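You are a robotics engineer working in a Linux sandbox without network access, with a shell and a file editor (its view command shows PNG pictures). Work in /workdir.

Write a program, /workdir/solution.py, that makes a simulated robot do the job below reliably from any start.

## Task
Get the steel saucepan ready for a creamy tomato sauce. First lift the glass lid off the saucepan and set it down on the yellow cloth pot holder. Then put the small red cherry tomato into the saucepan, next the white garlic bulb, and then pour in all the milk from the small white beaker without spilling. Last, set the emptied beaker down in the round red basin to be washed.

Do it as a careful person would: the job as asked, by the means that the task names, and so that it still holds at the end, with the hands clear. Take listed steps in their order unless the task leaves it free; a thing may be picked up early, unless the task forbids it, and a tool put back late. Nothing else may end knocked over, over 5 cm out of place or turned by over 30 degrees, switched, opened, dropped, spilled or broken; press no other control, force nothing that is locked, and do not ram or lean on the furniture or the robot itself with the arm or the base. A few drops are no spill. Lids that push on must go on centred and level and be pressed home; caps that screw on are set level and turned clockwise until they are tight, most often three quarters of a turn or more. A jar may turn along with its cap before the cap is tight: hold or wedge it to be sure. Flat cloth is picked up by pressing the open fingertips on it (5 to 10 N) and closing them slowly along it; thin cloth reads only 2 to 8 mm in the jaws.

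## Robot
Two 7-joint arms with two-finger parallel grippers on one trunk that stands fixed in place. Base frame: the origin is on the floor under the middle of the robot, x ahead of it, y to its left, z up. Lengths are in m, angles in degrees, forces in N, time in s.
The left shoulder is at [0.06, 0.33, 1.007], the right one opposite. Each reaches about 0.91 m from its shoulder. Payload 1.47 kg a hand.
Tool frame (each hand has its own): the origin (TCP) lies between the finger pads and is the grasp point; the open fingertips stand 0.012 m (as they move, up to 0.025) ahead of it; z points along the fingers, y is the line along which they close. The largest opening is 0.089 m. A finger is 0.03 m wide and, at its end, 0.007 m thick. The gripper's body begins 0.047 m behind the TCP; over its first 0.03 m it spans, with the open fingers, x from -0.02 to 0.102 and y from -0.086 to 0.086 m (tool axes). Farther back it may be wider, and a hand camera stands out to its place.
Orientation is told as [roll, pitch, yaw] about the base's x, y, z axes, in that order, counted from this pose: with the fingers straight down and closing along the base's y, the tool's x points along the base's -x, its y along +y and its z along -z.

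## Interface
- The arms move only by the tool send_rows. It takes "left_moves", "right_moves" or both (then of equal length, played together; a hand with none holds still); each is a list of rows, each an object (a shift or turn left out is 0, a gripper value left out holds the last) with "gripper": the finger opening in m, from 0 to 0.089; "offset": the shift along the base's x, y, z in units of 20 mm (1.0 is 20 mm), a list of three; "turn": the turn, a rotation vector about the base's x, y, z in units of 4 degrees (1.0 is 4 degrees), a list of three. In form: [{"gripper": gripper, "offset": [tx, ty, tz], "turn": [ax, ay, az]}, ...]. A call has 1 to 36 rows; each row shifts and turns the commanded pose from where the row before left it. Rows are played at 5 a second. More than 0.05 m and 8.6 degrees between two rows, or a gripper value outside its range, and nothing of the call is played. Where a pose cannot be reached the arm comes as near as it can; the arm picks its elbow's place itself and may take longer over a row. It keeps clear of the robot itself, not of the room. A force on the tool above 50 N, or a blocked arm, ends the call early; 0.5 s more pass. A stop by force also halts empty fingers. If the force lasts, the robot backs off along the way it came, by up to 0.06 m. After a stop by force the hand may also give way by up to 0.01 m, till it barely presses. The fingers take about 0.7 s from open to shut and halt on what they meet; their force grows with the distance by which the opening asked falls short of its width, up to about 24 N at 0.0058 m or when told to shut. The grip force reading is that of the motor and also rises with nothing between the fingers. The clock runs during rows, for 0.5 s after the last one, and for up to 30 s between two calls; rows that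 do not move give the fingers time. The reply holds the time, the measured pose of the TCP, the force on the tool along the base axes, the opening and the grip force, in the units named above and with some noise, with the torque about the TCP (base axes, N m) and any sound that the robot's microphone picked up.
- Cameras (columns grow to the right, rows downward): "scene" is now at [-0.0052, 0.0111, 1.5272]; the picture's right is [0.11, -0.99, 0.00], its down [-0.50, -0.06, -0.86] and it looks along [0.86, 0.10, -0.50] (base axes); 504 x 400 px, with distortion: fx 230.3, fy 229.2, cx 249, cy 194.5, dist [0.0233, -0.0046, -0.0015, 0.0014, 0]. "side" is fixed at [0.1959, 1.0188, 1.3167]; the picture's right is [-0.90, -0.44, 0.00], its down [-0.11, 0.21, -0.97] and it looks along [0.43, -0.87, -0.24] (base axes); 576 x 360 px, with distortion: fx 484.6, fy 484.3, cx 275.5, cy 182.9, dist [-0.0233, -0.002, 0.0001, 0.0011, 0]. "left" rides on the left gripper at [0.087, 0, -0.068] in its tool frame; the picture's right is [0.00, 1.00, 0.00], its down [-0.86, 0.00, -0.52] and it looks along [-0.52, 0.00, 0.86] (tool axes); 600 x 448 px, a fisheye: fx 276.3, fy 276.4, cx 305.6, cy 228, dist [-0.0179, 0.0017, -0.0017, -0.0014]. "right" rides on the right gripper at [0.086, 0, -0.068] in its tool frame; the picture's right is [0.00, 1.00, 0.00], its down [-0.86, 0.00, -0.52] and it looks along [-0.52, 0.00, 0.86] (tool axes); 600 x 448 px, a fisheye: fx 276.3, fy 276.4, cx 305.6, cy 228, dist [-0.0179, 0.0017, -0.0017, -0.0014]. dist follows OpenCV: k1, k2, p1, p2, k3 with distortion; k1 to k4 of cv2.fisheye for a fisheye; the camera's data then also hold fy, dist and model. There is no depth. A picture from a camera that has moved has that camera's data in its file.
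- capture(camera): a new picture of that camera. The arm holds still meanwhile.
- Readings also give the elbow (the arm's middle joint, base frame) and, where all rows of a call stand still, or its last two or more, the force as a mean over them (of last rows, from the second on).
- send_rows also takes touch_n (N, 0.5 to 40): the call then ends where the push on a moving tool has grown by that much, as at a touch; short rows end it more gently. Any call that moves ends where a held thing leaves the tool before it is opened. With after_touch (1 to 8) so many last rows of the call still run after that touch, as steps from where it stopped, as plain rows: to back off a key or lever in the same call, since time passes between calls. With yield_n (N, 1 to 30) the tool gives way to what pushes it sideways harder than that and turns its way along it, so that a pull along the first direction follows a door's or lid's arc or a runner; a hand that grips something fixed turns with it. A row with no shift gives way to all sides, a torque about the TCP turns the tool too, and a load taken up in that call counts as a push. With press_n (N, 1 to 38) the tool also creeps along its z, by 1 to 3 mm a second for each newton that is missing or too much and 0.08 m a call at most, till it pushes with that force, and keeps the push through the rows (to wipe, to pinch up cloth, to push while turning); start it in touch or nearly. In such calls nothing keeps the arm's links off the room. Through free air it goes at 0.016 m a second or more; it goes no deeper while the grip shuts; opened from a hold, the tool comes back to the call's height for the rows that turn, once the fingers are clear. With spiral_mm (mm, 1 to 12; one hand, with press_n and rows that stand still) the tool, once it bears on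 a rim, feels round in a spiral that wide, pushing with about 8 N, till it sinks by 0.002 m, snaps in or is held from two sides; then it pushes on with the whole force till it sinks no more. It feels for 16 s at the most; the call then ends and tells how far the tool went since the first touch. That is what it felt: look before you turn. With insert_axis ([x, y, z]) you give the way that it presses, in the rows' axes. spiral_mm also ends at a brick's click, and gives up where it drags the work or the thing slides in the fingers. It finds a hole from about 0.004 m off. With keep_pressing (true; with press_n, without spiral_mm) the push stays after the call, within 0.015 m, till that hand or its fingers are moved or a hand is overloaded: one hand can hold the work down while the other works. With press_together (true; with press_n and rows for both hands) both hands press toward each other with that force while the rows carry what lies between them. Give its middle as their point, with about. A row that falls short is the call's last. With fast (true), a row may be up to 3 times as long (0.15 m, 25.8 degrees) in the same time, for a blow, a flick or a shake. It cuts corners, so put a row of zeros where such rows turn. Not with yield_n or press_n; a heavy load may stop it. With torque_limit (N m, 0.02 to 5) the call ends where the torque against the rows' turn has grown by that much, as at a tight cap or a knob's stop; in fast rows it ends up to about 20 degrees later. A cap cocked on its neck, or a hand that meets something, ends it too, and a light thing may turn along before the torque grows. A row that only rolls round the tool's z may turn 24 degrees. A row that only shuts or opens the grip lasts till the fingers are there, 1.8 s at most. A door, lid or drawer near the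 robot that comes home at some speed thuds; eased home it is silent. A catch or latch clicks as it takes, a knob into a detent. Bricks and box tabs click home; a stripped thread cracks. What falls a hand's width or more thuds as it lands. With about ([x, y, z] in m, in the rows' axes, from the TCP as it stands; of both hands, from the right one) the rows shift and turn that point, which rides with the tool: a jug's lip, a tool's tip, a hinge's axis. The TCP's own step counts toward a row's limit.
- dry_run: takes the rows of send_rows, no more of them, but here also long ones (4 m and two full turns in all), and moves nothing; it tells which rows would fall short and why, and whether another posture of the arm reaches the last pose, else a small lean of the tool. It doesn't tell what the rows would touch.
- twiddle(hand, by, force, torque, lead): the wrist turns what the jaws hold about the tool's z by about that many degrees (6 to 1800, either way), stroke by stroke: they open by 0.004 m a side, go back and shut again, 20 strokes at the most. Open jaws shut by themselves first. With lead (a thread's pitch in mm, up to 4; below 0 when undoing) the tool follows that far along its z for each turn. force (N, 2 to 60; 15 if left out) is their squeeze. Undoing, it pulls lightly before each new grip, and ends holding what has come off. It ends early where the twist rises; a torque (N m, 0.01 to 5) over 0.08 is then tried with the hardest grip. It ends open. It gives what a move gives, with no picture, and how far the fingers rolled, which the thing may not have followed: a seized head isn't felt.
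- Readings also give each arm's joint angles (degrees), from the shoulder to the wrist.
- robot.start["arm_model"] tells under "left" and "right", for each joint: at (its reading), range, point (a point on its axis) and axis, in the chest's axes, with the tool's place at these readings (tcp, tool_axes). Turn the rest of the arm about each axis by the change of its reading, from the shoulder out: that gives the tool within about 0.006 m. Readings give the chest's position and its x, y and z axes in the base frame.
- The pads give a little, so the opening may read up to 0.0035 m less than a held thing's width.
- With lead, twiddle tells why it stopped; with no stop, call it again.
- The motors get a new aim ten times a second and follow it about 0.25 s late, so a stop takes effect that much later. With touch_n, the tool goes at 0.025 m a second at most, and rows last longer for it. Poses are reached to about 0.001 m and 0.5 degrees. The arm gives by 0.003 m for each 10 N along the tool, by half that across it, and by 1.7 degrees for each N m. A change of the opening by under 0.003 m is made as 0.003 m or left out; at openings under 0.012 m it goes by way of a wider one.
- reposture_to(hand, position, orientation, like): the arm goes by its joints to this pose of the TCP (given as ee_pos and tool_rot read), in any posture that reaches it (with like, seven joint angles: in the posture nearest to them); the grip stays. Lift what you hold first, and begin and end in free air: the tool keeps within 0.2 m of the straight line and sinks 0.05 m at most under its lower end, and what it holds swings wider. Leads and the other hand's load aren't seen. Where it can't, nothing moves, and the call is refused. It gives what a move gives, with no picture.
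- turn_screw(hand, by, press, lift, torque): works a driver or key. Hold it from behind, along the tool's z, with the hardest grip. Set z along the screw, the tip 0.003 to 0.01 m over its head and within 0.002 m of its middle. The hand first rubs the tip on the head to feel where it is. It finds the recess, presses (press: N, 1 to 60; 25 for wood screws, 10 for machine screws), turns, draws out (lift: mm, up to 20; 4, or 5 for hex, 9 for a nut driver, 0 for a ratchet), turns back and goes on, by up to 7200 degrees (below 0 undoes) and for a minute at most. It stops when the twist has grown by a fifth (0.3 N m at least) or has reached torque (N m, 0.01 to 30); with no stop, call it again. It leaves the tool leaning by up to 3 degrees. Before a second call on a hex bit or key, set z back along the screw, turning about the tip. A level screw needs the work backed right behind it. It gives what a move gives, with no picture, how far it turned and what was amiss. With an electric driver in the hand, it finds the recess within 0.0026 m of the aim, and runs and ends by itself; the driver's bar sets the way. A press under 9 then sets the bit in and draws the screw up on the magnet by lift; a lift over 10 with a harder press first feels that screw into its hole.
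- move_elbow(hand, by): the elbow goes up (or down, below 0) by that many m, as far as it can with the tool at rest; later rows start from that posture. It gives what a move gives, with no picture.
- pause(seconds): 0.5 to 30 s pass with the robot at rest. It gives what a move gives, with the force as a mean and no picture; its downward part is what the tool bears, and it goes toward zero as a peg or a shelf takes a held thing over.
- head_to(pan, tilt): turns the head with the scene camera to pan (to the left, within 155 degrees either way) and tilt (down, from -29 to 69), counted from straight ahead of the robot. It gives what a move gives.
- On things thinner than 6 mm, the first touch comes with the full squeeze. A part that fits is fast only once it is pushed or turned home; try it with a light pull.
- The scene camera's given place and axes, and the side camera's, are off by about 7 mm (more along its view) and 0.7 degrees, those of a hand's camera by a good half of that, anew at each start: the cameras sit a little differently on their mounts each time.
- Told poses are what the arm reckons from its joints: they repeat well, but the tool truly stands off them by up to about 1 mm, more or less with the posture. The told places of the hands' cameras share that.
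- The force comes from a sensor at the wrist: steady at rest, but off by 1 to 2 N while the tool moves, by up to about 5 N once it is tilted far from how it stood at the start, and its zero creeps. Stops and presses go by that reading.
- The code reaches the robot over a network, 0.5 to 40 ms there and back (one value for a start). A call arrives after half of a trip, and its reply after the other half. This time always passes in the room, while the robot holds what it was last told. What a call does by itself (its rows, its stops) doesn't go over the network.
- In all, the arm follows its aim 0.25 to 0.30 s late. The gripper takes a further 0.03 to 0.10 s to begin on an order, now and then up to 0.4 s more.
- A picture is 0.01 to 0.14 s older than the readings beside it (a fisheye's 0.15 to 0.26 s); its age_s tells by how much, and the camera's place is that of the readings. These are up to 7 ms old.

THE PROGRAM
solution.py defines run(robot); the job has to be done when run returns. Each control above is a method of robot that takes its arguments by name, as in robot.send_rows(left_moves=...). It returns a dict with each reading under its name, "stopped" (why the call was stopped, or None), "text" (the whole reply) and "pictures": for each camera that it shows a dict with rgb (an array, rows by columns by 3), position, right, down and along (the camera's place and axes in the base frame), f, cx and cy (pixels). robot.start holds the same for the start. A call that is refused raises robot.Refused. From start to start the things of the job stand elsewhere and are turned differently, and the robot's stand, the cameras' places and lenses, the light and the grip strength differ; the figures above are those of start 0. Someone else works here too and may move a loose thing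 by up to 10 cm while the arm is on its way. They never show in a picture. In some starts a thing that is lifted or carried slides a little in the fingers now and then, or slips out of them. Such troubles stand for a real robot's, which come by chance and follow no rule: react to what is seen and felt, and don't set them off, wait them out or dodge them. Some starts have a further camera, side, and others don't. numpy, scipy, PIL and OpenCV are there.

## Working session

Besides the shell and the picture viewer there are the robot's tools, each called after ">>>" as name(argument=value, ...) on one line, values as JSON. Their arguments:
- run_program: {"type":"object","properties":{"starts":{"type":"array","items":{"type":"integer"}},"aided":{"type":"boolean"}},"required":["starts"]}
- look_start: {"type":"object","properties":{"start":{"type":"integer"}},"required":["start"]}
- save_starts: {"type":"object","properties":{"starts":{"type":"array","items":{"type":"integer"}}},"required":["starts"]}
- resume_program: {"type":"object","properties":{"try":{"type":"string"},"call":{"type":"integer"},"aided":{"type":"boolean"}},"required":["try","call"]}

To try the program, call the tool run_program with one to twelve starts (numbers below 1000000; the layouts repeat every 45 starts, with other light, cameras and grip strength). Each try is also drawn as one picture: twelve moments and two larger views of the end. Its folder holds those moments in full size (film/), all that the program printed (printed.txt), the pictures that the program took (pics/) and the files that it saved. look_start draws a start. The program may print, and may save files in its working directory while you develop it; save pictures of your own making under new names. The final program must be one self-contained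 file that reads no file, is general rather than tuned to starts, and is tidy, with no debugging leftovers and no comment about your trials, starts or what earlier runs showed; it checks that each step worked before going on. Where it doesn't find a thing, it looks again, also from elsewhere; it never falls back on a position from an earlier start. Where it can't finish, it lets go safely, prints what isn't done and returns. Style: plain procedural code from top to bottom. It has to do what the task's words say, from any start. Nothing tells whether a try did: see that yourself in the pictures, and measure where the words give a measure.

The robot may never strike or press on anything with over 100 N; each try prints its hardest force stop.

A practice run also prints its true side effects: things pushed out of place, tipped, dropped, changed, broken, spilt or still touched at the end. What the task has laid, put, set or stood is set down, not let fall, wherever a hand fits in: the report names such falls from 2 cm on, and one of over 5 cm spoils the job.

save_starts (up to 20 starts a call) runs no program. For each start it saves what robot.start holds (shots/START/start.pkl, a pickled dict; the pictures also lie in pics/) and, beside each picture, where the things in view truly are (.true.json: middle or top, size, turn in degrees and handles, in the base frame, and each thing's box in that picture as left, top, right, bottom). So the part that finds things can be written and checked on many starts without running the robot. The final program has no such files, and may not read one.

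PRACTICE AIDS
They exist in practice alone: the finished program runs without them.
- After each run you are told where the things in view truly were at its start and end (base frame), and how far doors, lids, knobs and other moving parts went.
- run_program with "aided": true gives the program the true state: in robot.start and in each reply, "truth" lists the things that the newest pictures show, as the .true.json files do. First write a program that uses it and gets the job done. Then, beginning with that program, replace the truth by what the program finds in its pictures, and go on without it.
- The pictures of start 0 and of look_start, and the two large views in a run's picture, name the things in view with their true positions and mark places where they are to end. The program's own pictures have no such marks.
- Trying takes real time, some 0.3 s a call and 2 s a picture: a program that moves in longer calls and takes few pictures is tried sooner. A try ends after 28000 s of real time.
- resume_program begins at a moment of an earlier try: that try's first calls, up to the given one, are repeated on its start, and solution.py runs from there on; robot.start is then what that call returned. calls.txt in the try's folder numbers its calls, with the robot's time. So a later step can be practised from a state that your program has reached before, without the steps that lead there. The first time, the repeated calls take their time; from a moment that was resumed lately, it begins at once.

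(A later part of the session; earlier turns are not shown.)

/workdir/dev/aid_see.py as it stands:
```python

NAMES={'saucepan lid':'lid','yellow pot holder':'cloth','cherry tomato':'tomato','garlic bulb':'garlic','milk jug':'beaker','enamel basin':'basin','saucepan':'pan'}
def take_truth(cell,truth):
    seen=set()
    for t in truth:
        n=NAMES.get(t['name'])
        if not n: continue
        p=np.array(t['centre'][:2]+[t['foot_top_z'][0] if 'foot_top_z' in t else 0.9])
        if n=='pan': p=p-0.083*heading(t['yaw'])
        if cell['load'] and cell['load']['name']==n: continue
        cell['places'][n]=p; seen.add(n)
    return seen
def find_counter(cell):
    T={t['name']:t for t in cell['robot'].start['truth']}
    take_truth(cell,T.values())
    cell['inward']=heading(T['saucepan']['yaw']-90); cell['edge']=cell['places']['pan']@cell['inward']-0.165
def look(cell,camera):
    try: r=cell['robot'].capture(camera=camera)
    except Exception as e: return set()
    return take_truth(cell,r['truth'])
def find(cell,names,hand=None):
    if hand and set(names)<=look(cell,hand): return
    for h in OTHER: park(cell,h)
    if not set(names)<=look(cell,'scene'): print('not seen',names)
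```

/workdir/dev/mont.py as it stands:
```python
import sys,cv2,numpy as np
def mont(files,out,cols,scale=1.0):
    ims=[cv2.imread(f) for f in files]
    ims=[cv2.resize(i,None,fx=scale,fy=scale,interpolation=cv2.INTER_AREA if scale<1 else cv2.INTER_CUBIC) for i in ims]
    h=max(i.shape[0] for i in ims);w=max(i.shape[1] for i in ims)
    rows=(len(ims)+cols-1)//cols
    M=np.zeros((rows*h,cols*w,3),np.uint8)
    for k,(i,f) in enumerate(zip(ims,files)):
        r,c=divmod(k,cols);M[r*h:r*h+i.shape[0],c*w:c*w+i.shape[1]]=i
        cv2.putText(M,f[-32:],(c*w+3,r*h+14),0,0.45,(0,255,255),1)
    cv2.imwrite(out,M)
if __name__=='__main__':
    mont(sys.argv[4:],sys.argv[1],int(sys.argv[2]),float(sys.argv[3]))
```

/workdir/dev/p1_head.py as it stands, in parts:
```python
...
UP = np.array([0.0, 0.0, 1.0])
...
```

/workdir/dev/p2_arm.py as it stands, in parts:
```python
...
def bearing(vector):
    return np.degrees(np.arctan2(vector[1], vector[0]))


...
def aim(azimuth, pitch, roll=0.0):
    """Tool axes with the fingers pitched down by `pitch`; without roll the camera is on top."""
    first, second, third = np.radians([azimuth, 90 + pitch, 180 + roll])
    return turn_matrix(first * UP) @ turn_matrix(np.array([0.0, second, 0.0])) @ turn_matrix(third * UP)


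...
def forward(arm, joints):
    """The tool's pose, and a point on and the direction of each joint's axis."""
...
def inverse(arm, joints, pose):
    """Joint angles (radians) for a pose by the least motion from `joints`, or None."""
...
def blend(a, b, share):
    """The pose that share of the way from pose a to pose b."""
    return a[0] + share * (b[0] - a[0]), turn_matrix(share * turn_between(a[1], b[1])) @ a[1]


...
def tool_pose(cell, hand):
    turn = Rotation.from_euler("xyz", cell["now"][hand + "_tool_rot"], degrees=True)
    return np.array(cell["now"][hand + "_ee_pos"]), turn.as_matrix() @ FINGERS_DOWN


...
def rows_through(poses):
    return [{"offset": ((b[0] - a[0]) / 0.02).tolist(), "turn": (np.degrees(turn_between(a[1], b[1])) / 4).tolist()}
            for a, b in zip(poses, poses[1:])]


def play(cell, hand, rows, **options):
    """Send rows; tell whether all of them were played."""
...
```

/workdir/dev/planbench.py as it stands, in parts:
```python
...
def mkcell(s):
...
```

```bash
cd /workdir && sed -n '47p' runs/009_start22/log.txt | cut -c150-; for s in 4 14; do echo == $s; grep -v -e repost -e capture runs/009_start$s/log.txt | sed -e 's/send_r/s/' -e 's/ {} t / /' -e "s/{'touch_n': \(.\)} t/T\1/" -e 's/ q \[.*\]//' | cut -c1-135 | awk '{print}' | (sed -n '3,15p'; ) ; grep -v -e repost -e capture runs/009_start$s/log.txt | sed -e 's/send_r/s/' -e 's/ {} t / /' -e "s/{'touch_n': \(.\)} t/T\1/" -e 's/ q \[.*\]//' | cut -c1-135 | tail -24 | head -22; done
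P=runs/009_start22/pics; ls $P/*.png | xargs -n1 basename | tr '\n' ' '
```

```text
 stopped in row 3 (left hand): the held thing left the tool; the commanded pose is now the measured one ['stopped in row 3 (left hand): the held thing left the tool; the commanded pose is now the measured one']
== 4
12 s l 5 T5 21.5 [0.6742, 0.3196, 1.0507] [-0.6, 52.0, 178.7] w 0.0749 0.0 F [0.2, -0.1, -1.6] [0.04, -0.16, 0.05]  
14 pause l 0 23.1 [0.6739, 0.3196, 1.0505] [-0.5, 52.0, 178.7] w 0.0749 0.2 F [0.3, 0.0, -1.5] [0.03, -0.14, 0.04]  
15 s l 5 25.3 [0.6739, 0.3196, 1.0505] [-0.5, 52.0, 178.7] w 0.0467 0.1 F [0.3, -0.2, -1.6] [0.05, -0.15, 0.06]  
16 s l 4 26.9 [0.6739, 0.3193, 1.0506] [-0.5, 52.0, 178.7] w 0.0407 27.8 F [0.0, -0.1, -1.7] [0.03, -0.18, 0.05]  
17 s l 4 28.3 [0.674, 0.3193, 1.0756] [-0.6, 52.0, 178.6] w 0.0407 28.1 F [0.4, 0.1, -4.3] [0.02, -0.09, 0.02]  
18 pause l 0 29.8 [0.674, 0.3194, 1.0754] [-0.5, 52.0, 178.7] w 0.0407 28.0 F [0.3, 0.0, -4.3] [0.02, -0.1, 0.03]  
19 s l 2 30.9 [0.6737, 0.3193, 1.0837] [-0.5, 52.0, 178.7] w 0.0407 27.7 F [0.0, 0.0, -4.3] [0.03, -0.13, 0.03]  
20 s l 36 39.1 [0.6656, -0.1605, 1.084] [-0.1, 51.9, 140.8] w 0.0407 27.0 F [0.5, -0.2, -4.0] [0.01, -0.02, 0.03]  
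22 s l 6 41.0 [0.7139, -0.2018, 1.084] [-0.1, 51.8, 140.8] w 0.0407 27.5 F [0.5, -0.2, -4.5] [-0.03, -0.05, 0.02]  
23 s l 11 T5 45.8 [0.7149, -0.2007, 0.9854] [-0.1, 51.9, 140.8] w 0.0407 27.2 F [0.5, -0.4, -3.8] [0.04, 0.0, 0.04]  
24 s l 13 T3 48.2 [0.7147, -0.2011, 0.9781] [-0.1, 52.0, 140.8] w 0.0407 28.0 F [0.9, -0.9, -1.1] [0.02, -0.08, 0.08]
25 s l 5 50.4 [0.7147, -0.2012, 0.978] [-0.2, 52.0, 140.7] w 0.0661 0.0 F [0.3, -0.6, -1.2] [0.02, -0.06, 0.07]  
26 s l 5 52.0 [0.6838, -0.1762, 1.0083] [-0.2, 52.0, 140.7] w 0.0661 0.0 F [0.2, -0.4, -1.5] [-0.02, -0.1, 0.07]  
123 s l 5 T5 263.5 [0.5394, 0.1697, 0.9603] [0.0, 51.0, 161.5] w 0.0889 0.0 F [0.2, -0.6, -1.4] [0.05, -0.12, 0.11]  
125 pause l 0 265.1 [0.5393, 0.1698, 0.9605] [-0.1, 51.0, 161.5] w 0.0889 0.1 F [0.1, -0.4, -1.3] [0.03, -0.13, 0.09]  
126 s l 3 266.6 [0.5393, 0.1698, 0.9605] [-0.1, 51.0, 161.5] w 0.0794 0.1 F [0.0, -0.4, -1.5] [0.03, -0.14, 0.09]  
127 s l 4 268.2 [0.5394, 0.1698, 0.9608] [0.0, 51.0, 161.5] w 0.0737 27.8 F [0.3, -0.4, -1.5] [0.01, -0.15, 0.09]  
128 s l 4 269.6 [0.5398, 0.1701, 0.9863] [0.0, 51.0, 161.5] w 0.0737 27.6 F [-0.2, -0.3, -3.4] [0.04, -0.16, 0.09]  
129 pause l 0 271.1 [0.5396, 0.1704, 0.9858] [0.0, 51.0, 161.5] w 0.0737 28.1 F [0.0, -0.4, -3.1] [0.04, -0.12, 0.1]  
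130 s l 9 273.5 [0.5401, 0.171, 1.0805] [0.0, 51.0, 161.5] w 0.0737 27.5 F [0.3, -0.4, -3.4] [0.02, -0.13, 0.08]  
131 s l 22 279.4 [0.6391, 0.4207, 1.0805] [0.0, 50.9, 164.3] w 0.0749 27.4 F [0.1, -0.5, -3.0] [0.06, -0.11, 0.11]  
133 pause l 0 281.0 [0.639, 0.4206, 1.0803] [0.0, 50.9, 164.3] w 0.0749 27.7 F [0.2, -0.6, -3.2] [0.06, -0.11, 0.11]  
134 s l 7 283.1 [0.6903, 0.3706, 1.0765] [-11.9, 50.1, 148.5] w 0.0749 27.9 F [0.3, -0.2, -3.4] [0.01, -0.12, 0.06]  
135 s l 36 290.9 [0.7129, 0.3605, 1.0744] [-56.8, 11.0, 81.0] w 0.0749 28.2 F [0.4, -0.2, -3.0] [0.0, -0.12, 0.06]  
136 s l 36 298.7 [0.7008, 0.3287, 1.0712] [-50.8, -46.8, 43.2] w 0.0749 27.9 F [0.2, -0.4, -2.0] [0.01, -0.18, 0.08]  
137 s l 18 302.9 [0.6991, 0.3257, 1.0763] [-47.3, -51.1, 38.2] w 0.0749 28.3 F [0.4, -0.4, -2.0] [0.01, -0.18, 0.09]  
138 s l 36 310.7 [0.6963, 0.3711, 1.0753] [-22.9, 47.7, 133.9] w 0.0737 27.2 F [0.3, -0.3, -1.6] [0.03, -0.11, 0.06]  
139 s l 2 311.9 [0.6916, 0.3707, 1.0755] [-14.3, 49.6, 145.4] w 0.0737 26.9 F [-0.2, -0.2, -1.8] [0.03, -0.16, 0.08]  
140 s l 7 313.9 [0.6389, 0.4209, 1.0809] [-0.1, 50.8, 164.1] w 0.0737 27.7 F [0.2, -0.3, -1.3] [0.04, -0.08, 0.07]  
141 pause l 0 315.4 [0.6389, 0.4207, 1.0805] [-0.2, 50.8, 164.1] w 0.0737 26.5 F [-0.1, -0.3, -1.4] [0.05, -0.11, 0.08]  
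142 s l 30 322.3 [0.7267, 0.0497, 1.0808] [0.1, 51.0, 157.1] w 0.0737 27.1 F [0.5, -0.4, -1.2] [0.04, -0.04, 0.08]  
144 s l 6 324.2 [0.7842, 0.0248, 1.0798] [0.1, 51.0, 157.1] w 0.073 24.1 F [0.0, -0.4, -1.3] [0.04, -0.09, 0.09]  
145 s l 11 T5 329.1 [0.7844, 0.0248, 0.9769] [0.1, 50.9, 157.5] w 0.073 24.7 F [0.2, -0.3, -1.4] [0.03, -0.09, 0.08]  
146 s l 13 T3 331.2 [0.7845, 0.0247, 0.9725] [-0.1, 51.3, 157.4] w 0.073 23.7 F [0.1, -0.5, -0.8] [0.02, -0.16, 0.09]
147 s l 4 333.0 [0.7844, 0.0248, 0.9721] [-0.1, 51.2, 157.4] w 0.0885 0.0 F [0.0, -0.4, -1.4] [0.02, -0.14, 0.1]  
== 14
11 s l 5 T5 17.6 [0.358, 0.5977, 1.0512] [-0.1, 45.1, -138.1] w 0.0748 0.0 F [0.6, -0.6, 1.4] [-0.02, 0.16, 0.08]  
13 pause l 0 19.2 [0.3579, 0.5976, 1.0515] [-0.1, 45.2, -138.1] w 0.0748 0.1 F [0.6, -0.6, 1.5] [-0.04, 0.16, 0.08]  
14 s l 5 21.0 [0.3579, 0.5976, 1.0515] [-0.1, 45.2, -138.1] w 0.0473 0.1 F [0.6, -0.6, 1.5] [-0.03, 0.16, 0.09]  
15 s l 4 22.6 [0.3578, 0.5977, 1.0517] [-0.1, 45.2, -138.1] w 0.0407 27.3 F [0.6, -0.6, 1.7] [-0.03, 0.19, 0.09]  
16 s l 4 24.0 [0.3579, 0.5979, 1.0768] [-0.1, 45.1, -138.1] w 0.0407 27.6 F [0.6, -0.7, -1.8] [-0.01, 0.15, 0.09]  
17 pause l 0 25.5 [0.3579, 0.598, 1.0769] [-0.1, 45.1, -138.1] w 0.0407 28.1 F [0.7, -0.5, -1.7] [-0.04, 0.16, 0.08]  
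18 s l 2 26.5 [0.3584, 0.5981, 1.0852] [-0.1, 45.1, -138.1] w 0.0407 27.5 F [1.0, -0.6, -1.8] [-0.01, 0.19, 0.11]  
19 s l 36 34.6 [0.6981, 0.2632, 1.0855] [0.3, 45.2, 174.6] w 0.0407 27.2 F [-0.2, 0.4, -2.0] [-0.02, 0.07, -0.04]  
21 s l 6 36.6 [0.7546, 0.2578, 1.0842] [0.3, 45.1, 174.1] w 0.0407 27.3 F [-0.2, 0.4, -1.9] [-0.02, 0.08, -0.05]  
22 s l 10 T5 41.4 [0.7537, 0.258, 0.9858] [-0.2, 44.7, 173.8] w 0.0407 27.8 F [-0.1, 0.2, -1.6] [0.01, 0.12, -0.03]  
23 s l 13 T3 43.3 [0.7539, 0.2572, 0.9815] [-0.7, 44.9, 173.4] w 0.0407 27.4 F [-0.6, 0.1, 0.7] [0.05, 0.08, -0.05]
24 s l 5 45.3 [0.7534, 0.2573, 0.9808] [-0.8, 45.0, 173.4] w 0.0655 0.0 F [0.2, 0.3, 1.0] [-0.01, 0.11, -0.04]  
25 s l 5 46.9 [0.718, 0.2607, 1.0163] [-0.8, 45.0, 173.4] w 0.0655 0.1 F [-0.1, -0.1, 1.2] [0.03, 0.1, 0.0]  
82 s l 5 T5 180.4 [0.3913, 0.372, 0.9603] [-0.5, 51.3, 135.9] w 0.0888 0.0 F [-0.5, 1.0, 0.6] [-0.03, -0.01, -0.05]  
84 pause l 0 182.0 [0.3914, 0.3721, 0.9607] [-0.5, 51.4, 135.9] w 0.0888 0.0 F [-0.8, 0.7, 0.6] [-0.01, -0.03, -0.01]  
85 s l 3 183.4 [0.3914, 0.3721, 0.9607] [-0.5, 51.4, 135.9] w 0.08 0.0 F [-0.8, 0.8, 0.6] [-0.02, -0.03, -0.01]  
86 s l 4 185.0 [0.3914, 0.3722, 0.9608] [-0.6, 51.4, 135.8] w 0.0739 27.8 F [-0.8, 0.9, 0.8] [-0.02, -0.02, -0.02]  
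87 s l 4 186.4 [0.392, 0.3724, 0.9865] [-0.4, 51.3, 135.9] w 0.0739 27.4 F [-0.7, 0.8, -1.5] [-0.03, -0.04, -0.02]  
88 pause l 0 187.9 [0.3919, 0.3723, 0.9861] [-0.3, 51.3, 136.0] w 0.0739 27.7 F [-0.6, 0.8, -1.4] [-0.02, -0.02, -0.03]  
89 s l 9 190.3 [0.3917, 0.3726, 1.0808] [-0.4, 51.3, 135.9] w 0.0748 28.8 F [-0.5, 0.9, -1.1] [-0.01, 0.02, -0.04]  
90 s l 33 197.9 [0.3678, 0.4933, 1.0808] [0.3, 50.7, -138.1] w 0.0748 28.8 F [0.7, -0.5, -0.3] [-0.06, 0.2, 0.1]  
92 pause l 0 199.5 [0.3678, 0.4932, 1.0807] [0.3, 50.7, -138.1] w 0.0748 28.0 F [0.7, -0.5, -0.3] [-0.06, 0.18, 0.09]  
93 s l 7 201.5 [0.3921, 0.5602, 1.0757] [11.7, 50.0, -122.4] w 0.0748 28.2 F [0.9, -0.6, -0.1] [-0.07, 0.23, 0.12]  
94 s l 36 209.3 [0.4077, 0.5789, 1.0756] [56.6, 11.1, -54.6] w 0.0748 27.5 F [1.1, -0.7, 0.4] [-0.07, 0.26, 0.15]  
95 s l 36 217.2 [0.3827, 0.6023, 1.0706] [50.6, -46.8, -17.0] w 0.0748 28.0 F [0.9, -0.6, 1.7] [-0.12, 0.24, 0.14]  
96 s l 18 221.4 [0.3808, 0.6032, 1.0763] [46.9, -51.2, -11.9] w 0.0748 28.1 F [1.2, -0.9, 1.7] [-0.11, 0.27, 0.19]  
97 s l 36 229.4 [0.3981, 0.5628, 1.0745] [23.0, 47.6, -108.5] w 0.0748 27.9 F [0.9, -0.6, 1.4] [-0.04, 0.22, 0.12]  
98 s l 2 230.4 [0.393, 0.5603, 1.0752] [14.8, 49.4, -119.0] w 0.0748 27.3 F [1.0, -0.6, 1.5] [-0.06, 0.24, 0.13]  
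99 s l 7 232.4 [0.3677, 0.4936, 1.0809] [0.5, 50.9, -137.9] w 0.0748 27.6 F [0.9, -0.3, 1.6] [-0.09, 0.23, 0.08]  
100 pause l 0 233.9 [0.3678, 0.4938, 1.081] [0.6, 50.9, -137.9] w 0.0748 28.8 F [0.8, -0.5, 1.6] [-0.08, 0.22, 0.1]  
101 s l 18 238.7 [0.5785, 0.47, 1.0813] [-0.7, 50.8, -165.6] w 0.0748 27.7 F [0.4, 0.1, 1.3] [-0.05, 0.2, -0.01]  
103 s l 6 240.6 [0.6388, 0.486, 1.0809] [0.6, 51.1, -164.1] w 0.0748 27.8 F [0.3, 0.2, 1.4] [-0.06, 0.2, -0.02]  
104 s l 11 T5 245.6 [0.6374, 0.4854, 0.973] [0.1, 50.5, -164.9] w 0.0748 27.9 F [-0.9, -0.2, -1.7] [0.04, -0.06, 0.02]  
105 s l 13 T3 247.4 [0.6388, 0.486, 0.9723] [0.0, 51.0, -165.0] w 0.0748 28.1 F [0.7, -0.1, 2.0] [-0.03, 0.19, 0.0]
106 s l 4 249.2 [0.6387, 0.4861, 0.9722] [0.0, 51.0, -165.0] w 0.0884 0.0 F [0.5, 0.1, 1.7] [-0.04, 0.21, 0.0]  
000_left.png 000_right.png 000_scene.png 000_side.png 009_scene.png 015_right.png 018_right.png 020_right.png 031_right.png 040_right.png 049_left.png 052_left.png 054_left.png 072_left.png 080_left.png 088_right.png 090_right.png 092_right.png 109_right.png 116_left.png 119_left.png 121_left.png 130_left.png 137_left.png 145_right.png 147_right.png 150_right.png 159_right.png 172_right.png 180_right.png 183_scene.png 
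```

```bash
cd /workdir && for s in 4 14; do echo == $s; grep -v -e repost -e capture runs/009_start$s/log.txt | awk '{for(i=1;i<=NF;i++) if($i=="w" && $(i+1)<0.036) printf "%s:%s/%s ", $1,$(i+1),$(i+2)} END{print ""}'; done
P=runs/009_start22/pics; Q=runs/009_start14/pics; R=runs/009_start4/pics; ls $Q/*.png $R/*.png | xargs -n1 basename | tr '\n' ' '; python3 dev/mont.py /tmp/m1.png 4 0.75 $P/015_right.png $P/020_right.png $P/031_right.png $P/049_left.png $P/054_left.png $P/072_left.png $P/088_right.png $P/092_right.png $P/137_left.png $P/145_right.png $P/150_right.png $P/159_right.png $P/172_right.png $P/180_right.png $P/009_scene.png $P/183_scene.png
```

```text
== 4
40:0.0338/0.0 41:0.0289/0.2 42:0.0327/0.0 43:0.0285/1.5 44:0.0323/0.0 45:0.0274/0.3 46:0.0312/0.1 47:0.0262/1.3 48:0.0304/0.0 49:0.0258/2.3 50:0.0289/0.0 51:0.0258/3.3 52:0.0258/4.1 53:0.0258/4.0 54:0.0258/4.1 55:0.0258/3.7 56:0.0258/3.7 57:0.0258/4.5 58:0.0255/3.6 75:0.0338/0.1 76:0.0289/0.1 77:0.0327/0.0 78:0.0285/1.4 79:0.0319/0.1 80:0.0277/0.8 81:0.0312/0.0 82:0.0274/2.0 83:0.0296/0.0 84:0.027/3.6 85:0.027/3.5 86:0.027/4.0 87:0.027/4.1 88:0.0262/3.4 90:0.0262/3.4 91:0.0262/2.9 92:0.0262/3.5 93:0.035/0.1 94:0.035/0.0 
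== 14
37:0.0336/0.1 38:0.0288/0.6 39:0.0328/0.0 40:0.0288/1.7 41:0.0323/0.1 42:0.0279/2.2 43:0.0304/0.0 44:0.0275/4.0 45:0.0275/3.9 46:0.0275/3.7 47:0.0275/3.4 48:0.0275/3.0 50:0.0275/3.0 51:0.0273/3.1 52:0.0273/3.7 
000_left.png 000_right.png 000_scene.png 000_side.png 005_scene.png 010_left.png 012_left.png 015_left.png 025_left.png 034_left.png 039_left.png 042_left.png 044_left.png 062_left.png 070_left.png 074_left.png 077_left.png 079_left.png 089_left.png 096_left.png 100_left.png 102_left.png 104_left.png 114_left.png 128_left.png 136_left.png 140_scene.png 000_left.png 000_right.png 000_scene.png 000_side.png 006_scene.png 011_left.png 013_left.png 016_left.png 026_left.png 035_left.png 043_right.png 045_right.png 048_right.png 078_right.png 087_left.png 089_left.png 092_left.png 111_left.png 118_left.png 122_left.png 124_left.png 126_left.png 136_left.png 142_left.png 147_left.png 149_left.png 151_left.png 160_left.png 174_left.png 182_left.png 186_scene.png 
```

View /tmp/m1.png

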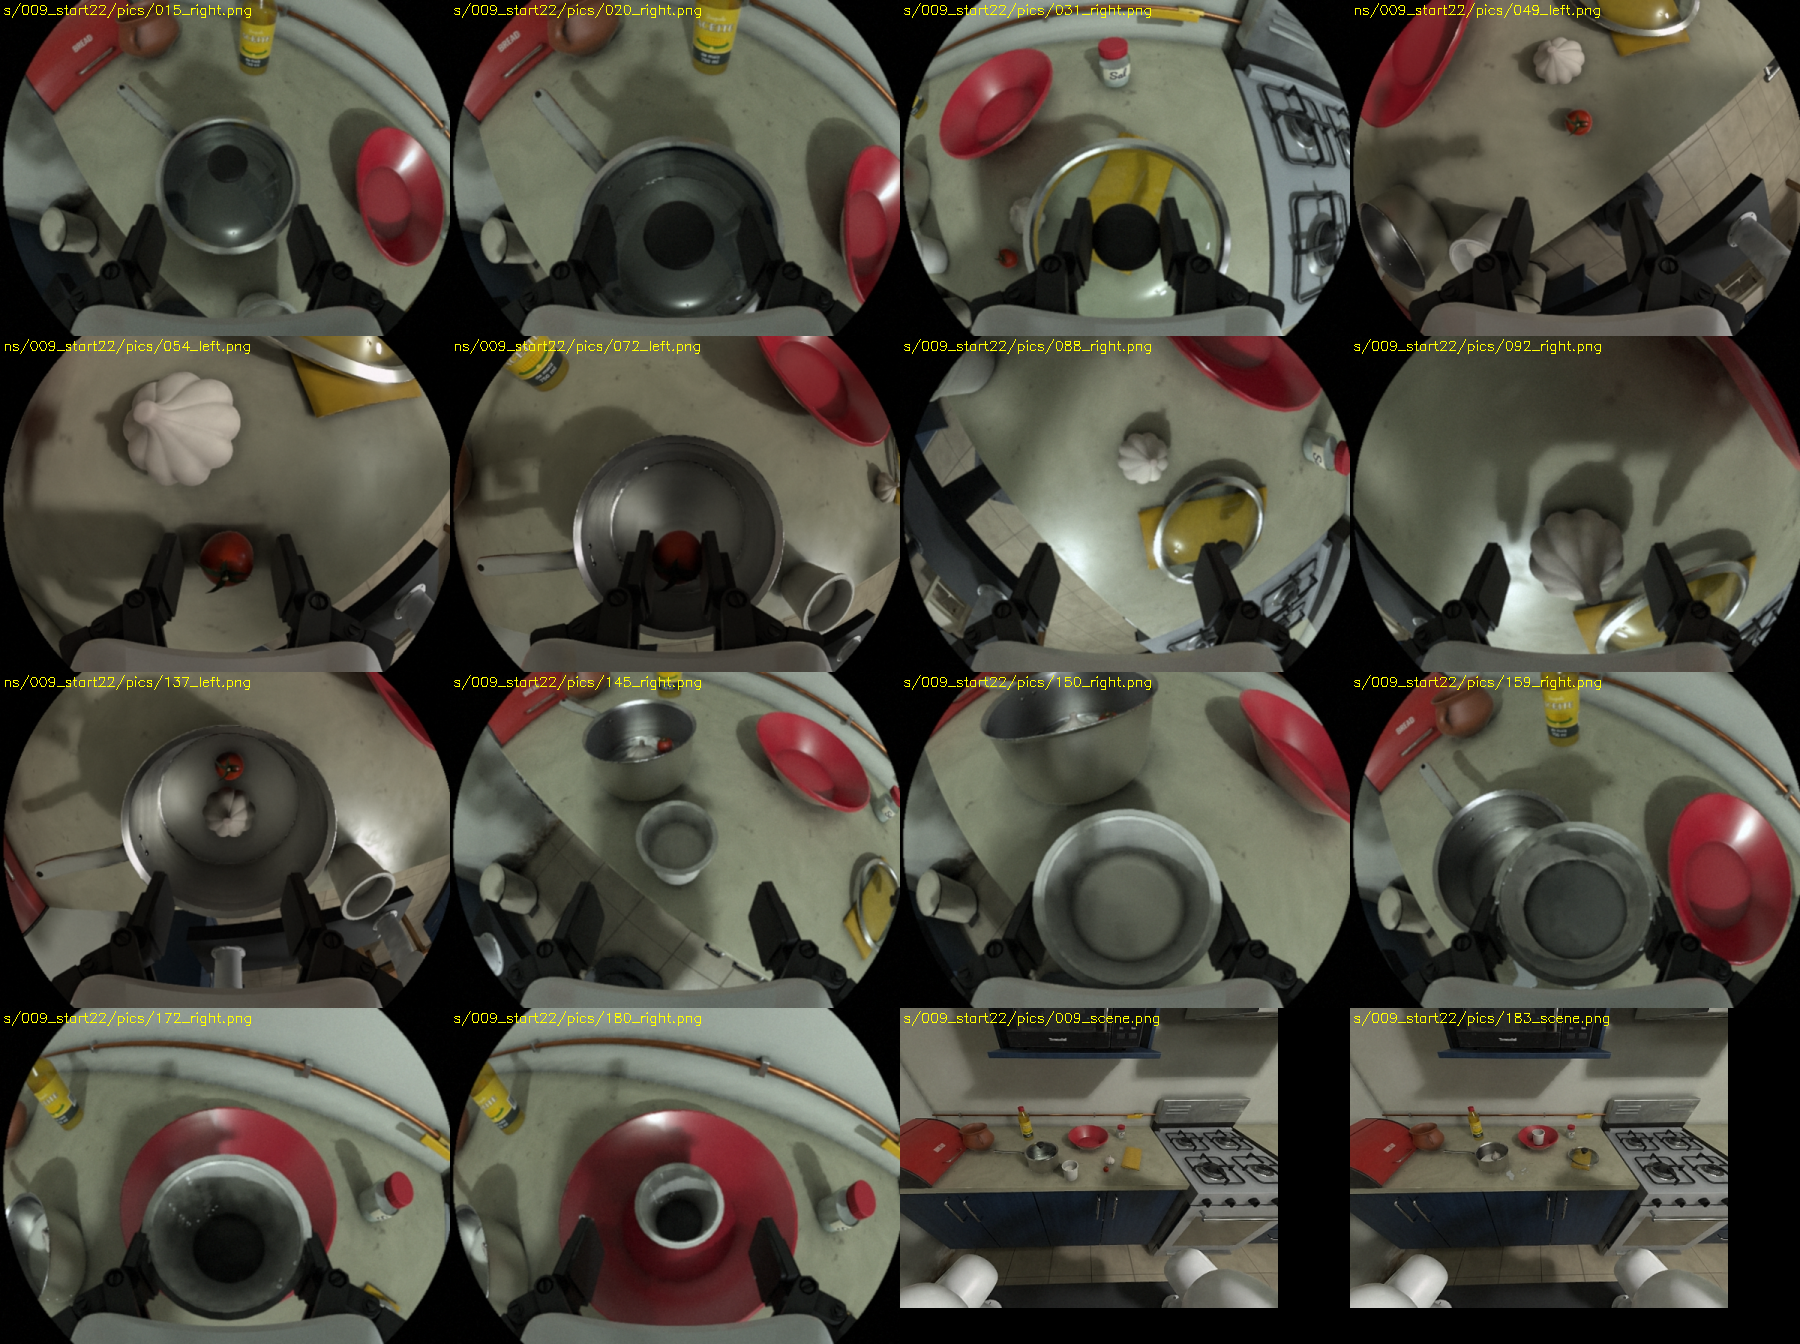

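```bash
cd /workdir && python3 - <<'E'
import cv2,numpy as np
P='runs/009_start22/pics/'
a=cv2.resize(cv2.imread(P+'183_scene.png')[140:260,130:310],None,fx=3.733,fy=3.733,interpolation=cv2.INTER_CUBIC)
b=cv2.imread(P+'159_right.png'); c=cv2.imread('runs/009_start4/pics/160_left.png')
top=np.hstack([a[:448,:600],b,c])
d=cv2.resize(cv2.imread('runs/009_start4/pics/186_scene.png')[170:290,130:310],None,fx=3.733,fy=3.733,interpolation=cv2.INTER_CUBIC)
e=cv2.resize(cv2.imread('runs/009_start14/pics/140_scene.png')[170:290,130:310],None,fx=3.733,fy=3.733,interpolation=cv2.INTER_CUBIC)
bot=np.hstack([d[:448,:600],e[:448,:600],cv2.imread('runs/009_start14/pics/114_left.png')])
cv2.imwrite('/tmp/m1.png',np.vstack([top,bot]))
E
sed -n '125,128p' runs/009_start22/log.txt; sed -n '104p' runs/009_start14/log.txt; grep -n -B1 -A1 "reposture\|pause" runs/009_start22/calls.txt | tail -22 | cut -c1-200
```

```text
125 send_r r 4 {} t 258.5 [0.5638, 0.0554, 0.9846] [0.3, 54.8, -142.3] w 0.0733 22.5 F [-0.2, 0.2, -1.7] [-0.04, -0.01, 0.0] q [37, 12, 1, 129, 2, -16, -2]  
126 pause r 0 {} t 260.0 [0.5638, 0.0554, 0.9849] [0.3, 54.8, -142.3] w 0.0733 22.4 F [-0.3, 0.4, -1.8] [-0.06, -0.03, -0.02] q [37, 12, 1, 129, 2, -16, -2]  
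127 send_r r 9 {} t 262.4 [0.5614, 0.0577, 1.0809] [0.4, 54.9, -142.0] w 0.0745 21.8 F [-1.8, 2.1, -1.6] [-0.13, -0.06, -0.15] q [42, 2, -4, 123, -1, 0, 0]  
128 send_r r 12 {} t 265.8 [0.6879, 0.1095, 1.081] [-0.6, 54.9, -139.4] w 0.0745 22.6 F [-0.2, -0.2, -1.7] [-0.03, -0.01, 0.03] q [29, 27, 8, 89, 13, 10, -19]  
104 send_r l 11 {'touch_n': 5} t 245.6 [0.6374, 0.4854, 0.973] [0.1, 50.5, -164.9] w 0.0748 27.9 F [-0.9, -0.2, -1.7] [0.04, -0.06, 0.02] q [-29, 10, 3, 119, -100, -8, 93]  
116-116 245.7 s send_rows
--
121-121 252.3 s capture
122:122 253.9 s pause
123-123 255.3 s send_rows
--
125-125 258.5 s send_rows
126:126 260.0 s pause
127-127 262.4 s send_rows
--
129-129 265.8 s capture
130:130 267.4 s pause
131-131 269.4 s send_rows
--
137-137 300.0 s send_rows
138:138 301.5 s pause
139-139 305.9 s send_rows
--
147-147 319.4 s capture
148:148 321.1 s reposture_to
149:149 323.6 s reposture_to
150-150 323.6 s capture
```

View /tmp/m1.png

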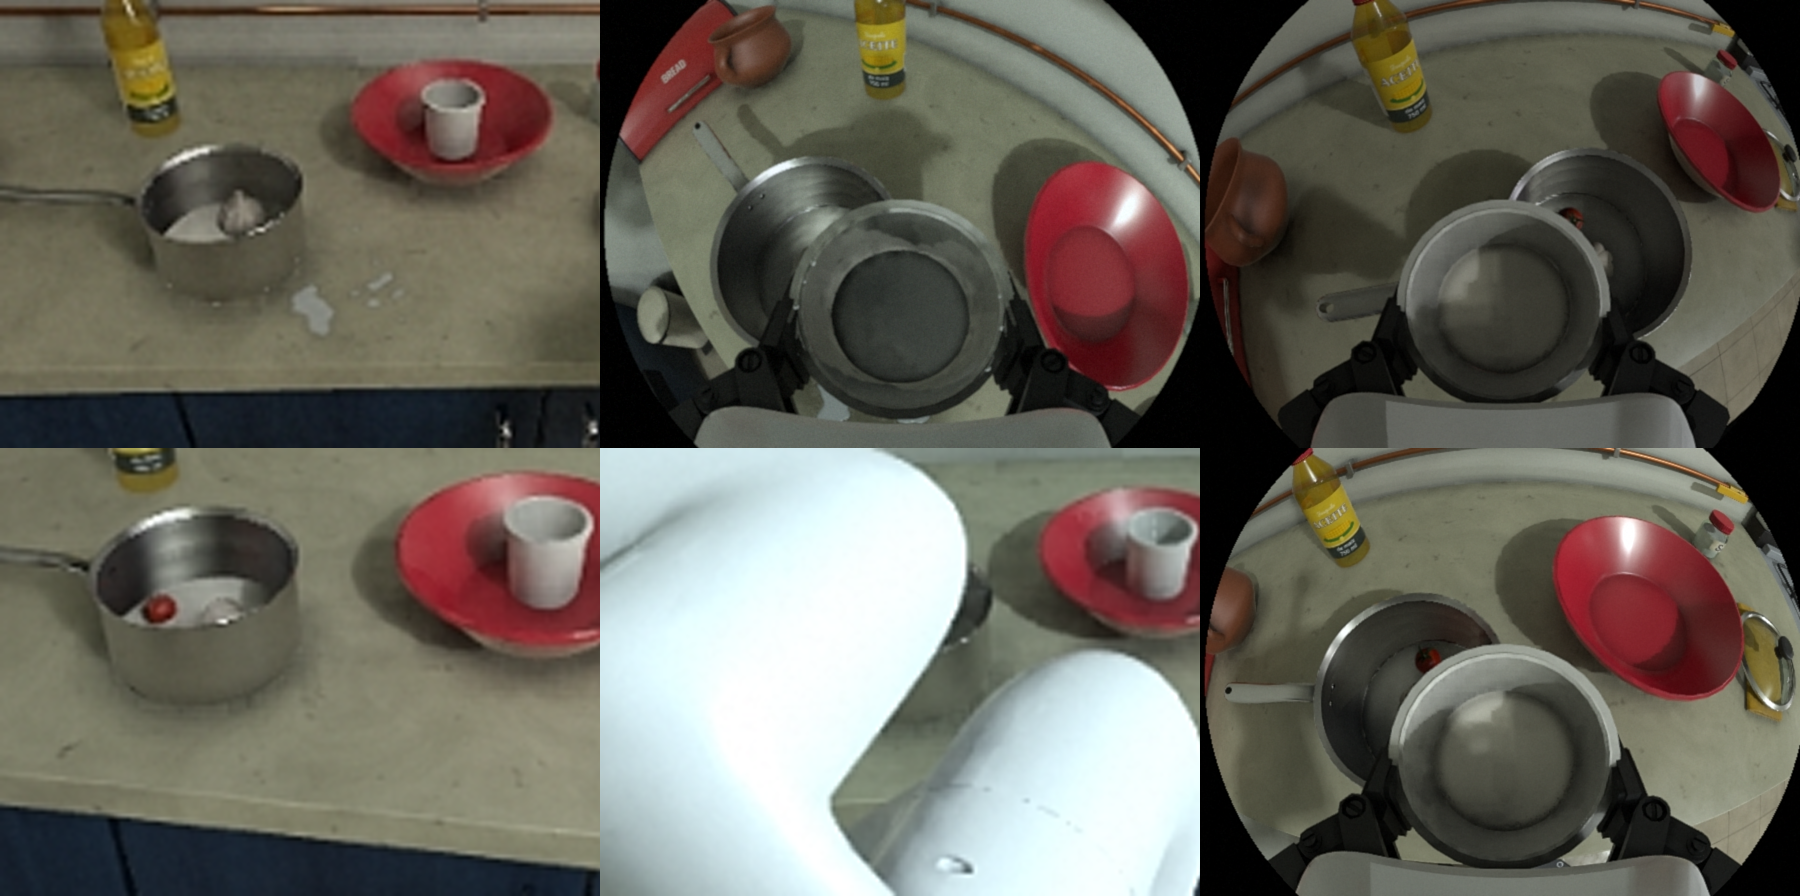

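```bash
cd /workdir && cat > /tmp/sv.py <<'E'
import sys,re,glob; sys.argv=sys.argv[:1]; __name__='x'
exec(open('dev/planbench.py').read())
c=mkcell(0); rows=[]
for f in glob.glob('runs/00[89]*/log.txt'):
    L=[l for l in open(f) if ' q [' in l]
    R=[]
    for l in L:
        h='left' if l.split()[2]=='l' else 'right'
        q=np.radians(eval(re.search(r'q (\[.*?\])',l)[1])); F=np.array(eval(re.search(r'F (\[.*?\])',l)[1]))
        (tcp,tool),pts,ax=forward(c['arms'][h],q); J=np.vstack([np.cross(ax,tcp-pts).T/0.3,ax.T])
        R.append((l.split()[0],l.split()[1],h,q,F,np.linalg.svd(J)[1][-1],'stopped' in l))
    for a,b,d in zip(R,R[1:],R[2:]):
        if a[2]==b[2]==d[2] and b[1]=='send_r' and not b[6]:
            j=min(np.linalg.norm(b[4]-a[4]),np.linalg.norm(b[4]-d[4])); rows.append((b[5],j,f[5:17],b[0],np.degrees(b[3]).round().tolist()))
rows.sort(key=lambda r:r[0])
for r in rows[:26]: print('%.3f %.1f'%r[:2],*r[2:])
print('jolts'); [print('%.3f %.1f'%r[:2],*r[2:]) for r in rows if r[1]>1.2]
print(np.percentile([r[0] for r in rows],[10,25,50,75]))
E
python3 /tmp/sv.py
cat dev/p1_head.py dev/p2_arm.py dev/aid_see.py dev/p4_plan.py > solution.py; cat >> solution.py <<'E'
def run(robot):
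    cell = dict(robot=robot, now=robot.start)
    h='right'; start=tool_pose(cell,h); goal=(np.array([0.5638,0.0554,1.0805]),start[1])
    shares=(1-np.cos(np.linspace(0,np.pi,10)))/2
    for row in rows_through([blend(start,goal,s) for s in shares])+[{}]*3:
        play(cell,h,[row]); r=cell['now']
        print(r['clock'],r[h+'_ee_pos'],r[h+'_tool_rot'],r[h+'_width'],r[h+'_force'],r[h+'_joint angles'])
    r=robot.capture(camera='right'); print([t for t in r['truth'] if 'jug' in t['name']])
E
```

```text
0.011 0.2 009_start14/ 107 [-24.0, -2.0, 0.0, 136.0, -55.0, -9.0, 48.0]
0.026 3.3 009_start14/ 104 [-29.0, 10.0, 3.0, 119.0, -100.0, -8.0, 93.0]
0.036 0.2 009_start14/ 106 [-33.0, 10.0, 8.0, 117.0, -109.0, -7.0, 102.0]
0.037 0.4 009_start22/ 29 [16.0, 6.0, -8.0, 128.0, 35.0, -7.0, -31.0]
0.046 0.5 008_start0/l 24 [14.0, 6.0, -6.0, 129.0, 12.0, -6.0, -10.0]
0.059 0.2 009_start4/l 12 [-1.0, 1.0, 2.0, 128.0, -4.0, -1.0, 3.0]
0.059 0.2 009_start4/l 15 [-1.0, 1.0, 2.0, 128.0, -4.0, -1.0, 3.0]
0.059 0.3 009_start4/l 16 [-1.0, 1.0, 2.0, 128.0, -4.0, -1.0, 3.0]
0.069 2.3 009_start22/ 127 [42.0, 2.0, -4.0, 123.0, -1.0, 0.0, 0.0]
0.070 0.4 009_start22/ 30 [32.0, 0.0, -30.0, 127.0, 0.0, 1.0, 1.0]
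0.075 0.4 009_start22/ 26 [4.0, 15.0, 4.0, 120.0, 38.0, -9.0, -35.0]
0.076 0.3 009_start22/ 116 [37.0, -10.0, 1.0, 141.0, 1.0, -6.0, -1.0]
0.076 0.1 009_start22/ 118 [35.0, 5.0, 2.0, 138.0, -1.0, -18.0, 0.0]
0.079 0.5 009_start22/ 28 [3.0, 16.0, 6.0, 120.0, 38.0, -10.0, -35.0]
0.082 0.2 009_start4/l 123 [19.0, -7.0, 0.0, 154.0, 1.0, -18.0, 0.0]
0.082 0.2 009_start4/l 126 [19.0, -7.0, 0.0, 154.0, 1.0, -18.0, 0.0]
0.082 0.4 009_start4/l 128 [19.0, -11.0, 0.0, 153.0, 0.0, -13.0, 0.0]
0.087 0.3 009_start4/l 127 [19.0, -7.0, -1.0, 154.0, 0.0, -19.0, 0.0]
0.090 0.1 009_start4/l 17 [-1.0, -1.0, 2.0, 126.0, -2.0, 3.0, 2.0]
0.097 0.2 009_start22/ 125 [37.0, 12.0, 1.0, 129.0, 2.0, -16.0, -2.0]
0.098 0.1 008_start0/l 101 [25.0, -14.0, -1.0, 144.0, -3.0, -9.0, 3.0]
0.099 0.3 009_start4/l 19 [-1.0, -2.0, 2.0, 125.0, -2.0, 4.0, 1.0]
0.099 0.2 008_start0/l 123 [-120.0, -13.0, 114.0, 118.0, -60.0, -3.0, -65.0]
0.100 0.3 008_start0/l 21 [9.0, 15.0, -1.0, 122.0, 13.0, -7.0, -11.0]
0.105 0.4 009_start22/ 23 [26.0, -7.0, -25.0, 130.0, -13.0, 3.0, 10.0]
0.105 0.4 009_start14/ 108 [5.0, -10.0, -23.0, 137.0, -25.0, 1.0, 20.0]
jolts
0.026 3.3 009_start14/ 104 [-29.0, 10.0, 3.0, 119.0, -100.0, -8.0, 93.0]
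0.069 2.3 009_start22/ 127 [42.0, 2.0, -4.0, 123.0, -1.0, 0.0, 0.0]
0.129 2.3 009_start22/ 124 [37.0, 15.0, 1.0, 130.0, 2.0, -20.0, -2.0]
[0.10720476 0.19010154 0.26339555 0.34243306]
```

>>> resume_program(try="runs/009_start22", call=126, aided=true)

```text
start 22: the program ran to its end; ended at 271 s after 13 calls; force stops 0; side effects: spilled 14 ml or g; milk jug is still touched; something was spilt; picture: runs/010_start22/film.png
truly, at the start (base frame, m): saucepan lid middle [0.68, 0.22, 1.015], turned 0.0 degrees; yellow pot holder middle [0.719, -0.305, 0.905], its own corners [[0.797, -0.382, 0.903], [0.797, -0.381, 0.909], [0.612, -0.309, 0.909], [0.611, -0.313, 0.903]], 58% lying open; cherry tomato middle [0.613, -0.129, 0.914], turned -85.0 degrees; saucepan middle [0.68, 0.303, 0.949], turned 90.0 degrees; garlic bulb middle [0.681, -0.157, 0.926], turned 159.0 degrees; milk jug middle [0.57, 0.06, 0.943], turned 0.0 degrees; enamel basin middle [0.881, -0.04, 0.936], turned 94.0 degrees; microwave start button middle [0.72, -0.191, 1.489], slid to -0.0 (shut 0.0, open 0.002); microwave stop button middle [0.72, -0.147, 1.489], slid to -0.0 (shut 0.0, open 0.002)
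truly, at the end (base frame, m): saucepan lid middle [0.719, -0.304, 0.939], turned -41.0 degrees; yellow pot holder middle [0.719, -0.305, 0.905], its own corners [[0.797, -0.382, 0.903], [0.797, -0.381, 0.909], [0.612, -0.309, 0.909], [0.611, -0.313, 0.903]], 58% lying open; cherry tomato middle [0.729, 0.211, 0.919], turned -55.0 degrees; saucepan middle [0.68, 0.303, 0.949], turned 90.0 degrees; garlic bulb middle [0.678, 0.221, 0.931], turned 153.0 degrees; milk jug middle [0.571, 0.06, 1.047], turned -2.0 degrees; enamel basin middle [0.881, -0.04, 0.936], turned 94.0 degrees
truly, parts that move: microwave start button slides from 0 (shut) to 2 (open) mm: -0 at the start, -0 to -0 on the way, -0 at the end; microwave stop button slides from 0 (shut) to 2 (open) mm: -0 at the start, -0 to -0 on the way, -0 at the end; cooker front left knob turns from 0 (shut) to 160 (open) degrees: 0 at the start, 0 to 0 on the way, 0 at the end; cooker back left knob turns from 0 (shut) to 160 (open) degrees: 0 at the start, 0 to 0 on the way, 0 at the end; microwave time dial turns from 0 (shut) to 330 (open) degrees: -0 at the start, -0 to -0 on the way, -0 at the end; cooker gas cock turns from 0 (shut) to 90 (open) degrees: 90 at the start, 90 to 90 on the way, 90 at the end; cooker back right knob turns from 0 (shut) to 160 (open) degrees: 0 at the start, 0 to 0 on the way, 0 at the end; bread bin lid turns from 0 (shut) to 78 (open) degrees: -0 at the start, -0 to -0 on the way, -0 at the end
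260.8 [0.5637, 0.0556, 0.9884] [0.3, 54.8, -142.3] 0.0733 [-0.4, 0.0, -1.4] [37.4, 11.8, 0.5, 128.7, 2.1, -15.3, -1.9]
261.6 [0.5638, 0.0555, 0.9962] [0.3, 54.8, -142.3] 0.0733 [-0.3, 0.0, -1.9] [37.5, 10.8, 0.4, 128.4, 2.2, -14.0, -2.0]
262.4 [0.5636, 0.0558, 1.0097] [0.3, 54.8, -142.4] 0.0745 [-0.6, 0.0, -1.6] [37.9, 9.3, 0.0, 127.8, 2.4, -11.9, -2.2]
263.4 [0.564, 0.0557, 1.0249] [0.3, 54.8, -142.4] 0.0745 [-0.3, 0.1, -1.6] [38.9, 7.6, -1.0, 127.0, 2.8, -9.4, -2.4]
264.2 [0.5637, 0.055, 1.0409] [0.2, 54.8, -142.4] 0.0745 [0.0, -0.2, -1.0] [40.1, 5.9, -2.3, 126.2, 2.6, -6.9, -2.3]
265.0 [0.5632, 0.056, 1.0572] [0.4, 54.8, -142.3] 0.0745 [-0.6, 0.3, -0.9] [41.7, 4.5, -4.1, 125.0, 1.0, -4.3, -0.8]
265.8 [0.5632, 0.055, 1.0697] [0.2, 54.8, -142.4] 0.0745 [0.3, 0.7, -1.1] [41.6, 3.3, -4.1, 124.2, 1.0, -2.3, -0.8]
266.6 [0.563, 0.0564, 1.0784] [0.5, 54.8, -142.2] 0.0745 [-0.6, 1.4, -1.9] [42.2, 2.7, -4.8, 123.3, -1.2, -0.9, 1.1]
267.4 [0.5636, 0.0556, 1.081] [0.1, 54.8, -142.4] 0.0745 [-0.5, -0.9, -1.4] [41.5, 2.5, -3.9, 123.0, 1.4, -0.4, -1.2]
269.0 [0.5621, 0.057, 1.0804] [0.2, 54.8, -142.1] 0.0745 [-1.8, 1.4, -1.5] [41.5, 2.5, -3.8, 123.2, 1.5, -0.5, -1.4]
269.8 [0.5661, 0.0529, 1.0809] [0.4, 54.8, -142.5] 0.0745 [0.2, -1.2, -1.0] [41.7, 2.6, -4.5, 123.1, 0.2, -0.4, -0.3]
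270.6 [0.5638, 0.056, 1.081] [0.2, 54.8, -142.2] 0.0745 [-1.5, 1.6, -2.6] [41.4, 2.6, -3.8, 123.1, 1.6, -0.4, -1.6]
[{'name': 'milk jug', 'centre': [0.571, 0.06, 1.047], 'size': [0.076, 0.076, 0.085], 'yaw': -2.0, 'tilt': 3, 'foot_top_z': [1.002, 1.093]}]
```

```bash
cd /workdir
cat > /tmp/sv2.py <<'E'
import sys,re,glob; sys.argv=sys.argv[:1]; __name__='x'
exec(open('dev/planbench.py').read())
c=mkcell(0)
def sig(arm,q):
    (tcp,tool),pts,ax=forward(arm,q); return np.linalg.svd(np.vstack([np.cross(ax,tcp-pts).T/0.3,ax.T]))[1][-1]
def post(arm,pose,sw):
    wrist = pose[0] - 0.25 * pose[1][:, 2] - arm["points"][0]
    swing = np.radians(bearing(wrist + 0.1 * (pose[0] - arm["points"][0]))) * arm["axes"][0][2]
    q=inverse(arm, np.array([swing, 0.0, 0.0, 1.9, 0.0, 0.7, 0.0]), pose)
    for _ in range(abs(sw)):
        if q is None: return None
        (tcp,tool),pts,ax=forward(arm,q); n=np.linalg.svd(np.vstack([np.cross(ax,tcp-pts).T/0.3,ax.T]))[2][-1]
        side=np.cross(UP,pts[5]-pts[0]); e=forward(arm,q+.05*n)[1][3]-pts[3]
        n=n*np.sign(e@side)*np.sign(sw); q=inverse(arm,q+.15*n,pose)
    return q
arm=c['arms']['left']; sh=arm['points'][0]
for sw in (0,14):
  for pitch in (39,27):
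    print('swivel',sw,'pitch',pitch,'  turn -60..60')
    for d in (0.42,0.48,0.54,0.6,0.66,0.74):
        o=[]
        for turn in range(-60,61,20):
            m=[]
            q=None
            for z in np.arange(1.09,0.955,-0.02):
                pose=(np.array([sh[0]+d,sh[1],z]),aim(turn,pitch))
                q=post(arm,pose,sw) if not m else inverse(arm,q,pose)
                if q is None: m.append(0); break
                m.append(sig(arm,q))
            o.append('%.2f'%min(m))
        print(d,*o, np.degrees(post(arm,(np.array([sh[0]+d,sh[1],1.0]),aim(0,pitch)),sw)).round())
E
python3 /tmp/sv2.py
```

```text
swivel 0 pitch 39   turn -60..60
0.42 0.42 0.27 0.15 0.18 0.15 0.27 0.42 [  0. -34.  -0. 168.   0.  -5.  -0.]
0.48 0.42 0.30 0.06 0.11 0.06 0.30 0.42 [  0. -19.  -0. 157.   0.  -9.  -0.]
0.54 0.41 0.32 0.15 0.05 0.15 0.32 0.41 [  0.  -7.  -0. 146.   0. -10.  -0.]
0.6 0.38 0.32 0.17 0.02 0.17 0.32 0.38 [  0.   4.   0. 134.   0.  -8.  -0.]
0.66 0.32 0.31 0.16 0.10 0.16 0.31 0.32 [ -0.  14.   0. 120.   0.  -5.  -0.]
0.74 0.15 0.28 0.20 0.20 0.20 0.28 0.15 [ -0.  27.   0. 100.   0.   2.  -0.]
swivel 0 pitch 27   turn -60..60
0.42 0.38 0.26 0.17 0.17 0.17 0.26 0.38 [  0. -26.  -0. 174.   0. -31.  -0.]
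0.48 0.42 0.32 0.14 0.15 0.14 0.32 0.42 [  0. -12.  -0. 163.  -0. -34.  -0.]
0.54 0.42 0.36 0.11 0.10 0.11 0.36 0.42 [  0.  -1.  -0. 151.  -0. -33.   0.]
0.6 0.40 0.36 0.19 0.04 0.19 0.36 0.40 [  0.   8.  -0. 139.  -0. -30.   0.]
0.66 0.35 0.34 0.19 0.06 0.19 0.34 0.35 [ -0.  17.   0. 126.   0. -26.  -0.]
0.74 0.22 0.29 0.09 0.14 0.09 0.29 0.22 [ -0.  30.   0. 106.   0. -19.  -0.]
swivel 14 pitch 39   turn -60..60
0.42 0.44 0.36 0.14 0.23 0.38 0.39 0.33 [ 23. -36. -35. 159. -83.   8.  63.]
0.48 0.37 0.42 0.22 0.16 0.34 0.35 0.17 [  6. -16. -19. 146. -85.  -6.  73.]
0.54 0.13 0.34 0.25 0.03 0.22 0.14 0.08 [  8.  -4. -20. 136. -78.  -8.  69.]
0.6 0.28 0.12 0.19 0.03 0.09 0.15 0.30 [-47.   7.  39. 125. -70.  -4.  61.]
0.66 0.28 0.31 0.26 0.11 0.30 0.31 0.30 [-46.  21.  44. 112. -74.   6.  60.]
0.74 0.15 0.28 0.25 0.22 0.33 0.29 0.15 [-43.  40.  51.  92. -77.  19.  52.]
swivel 14 pitch 27   turn -60..60
0.42 0.45 0.35 0.16 0.09 0.30 0.36 0.29 [ 70. -39. -47. 167.  54. -49. -58.]
0.48 0.39 0.42 0.18 0.07 0.27 0.32 0.19 [ 77. -28. -61. 158.  42. -43. -48.]
0.54 0.18 0.38 0.28 0.08 0.24 0.15 0.18 [ 84.  -7. -79. 150.  14. -33. -16.]
0.6 0.29 0.14 0.20 0.06 0.15 0.14 0.33 [-60.  24.  75. 135.  38. -36. -48.]
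0.66 0.30 0.29 0.20 0.02 0.32 0.34 0.33 [-48.  35.  68. 118.  48. -37. -66.]
0.74 0.21 0.33 0.26 0.10 0.32 0.34 0.22 [-28.  41.  51.  94.  61. -29. -81.]
```

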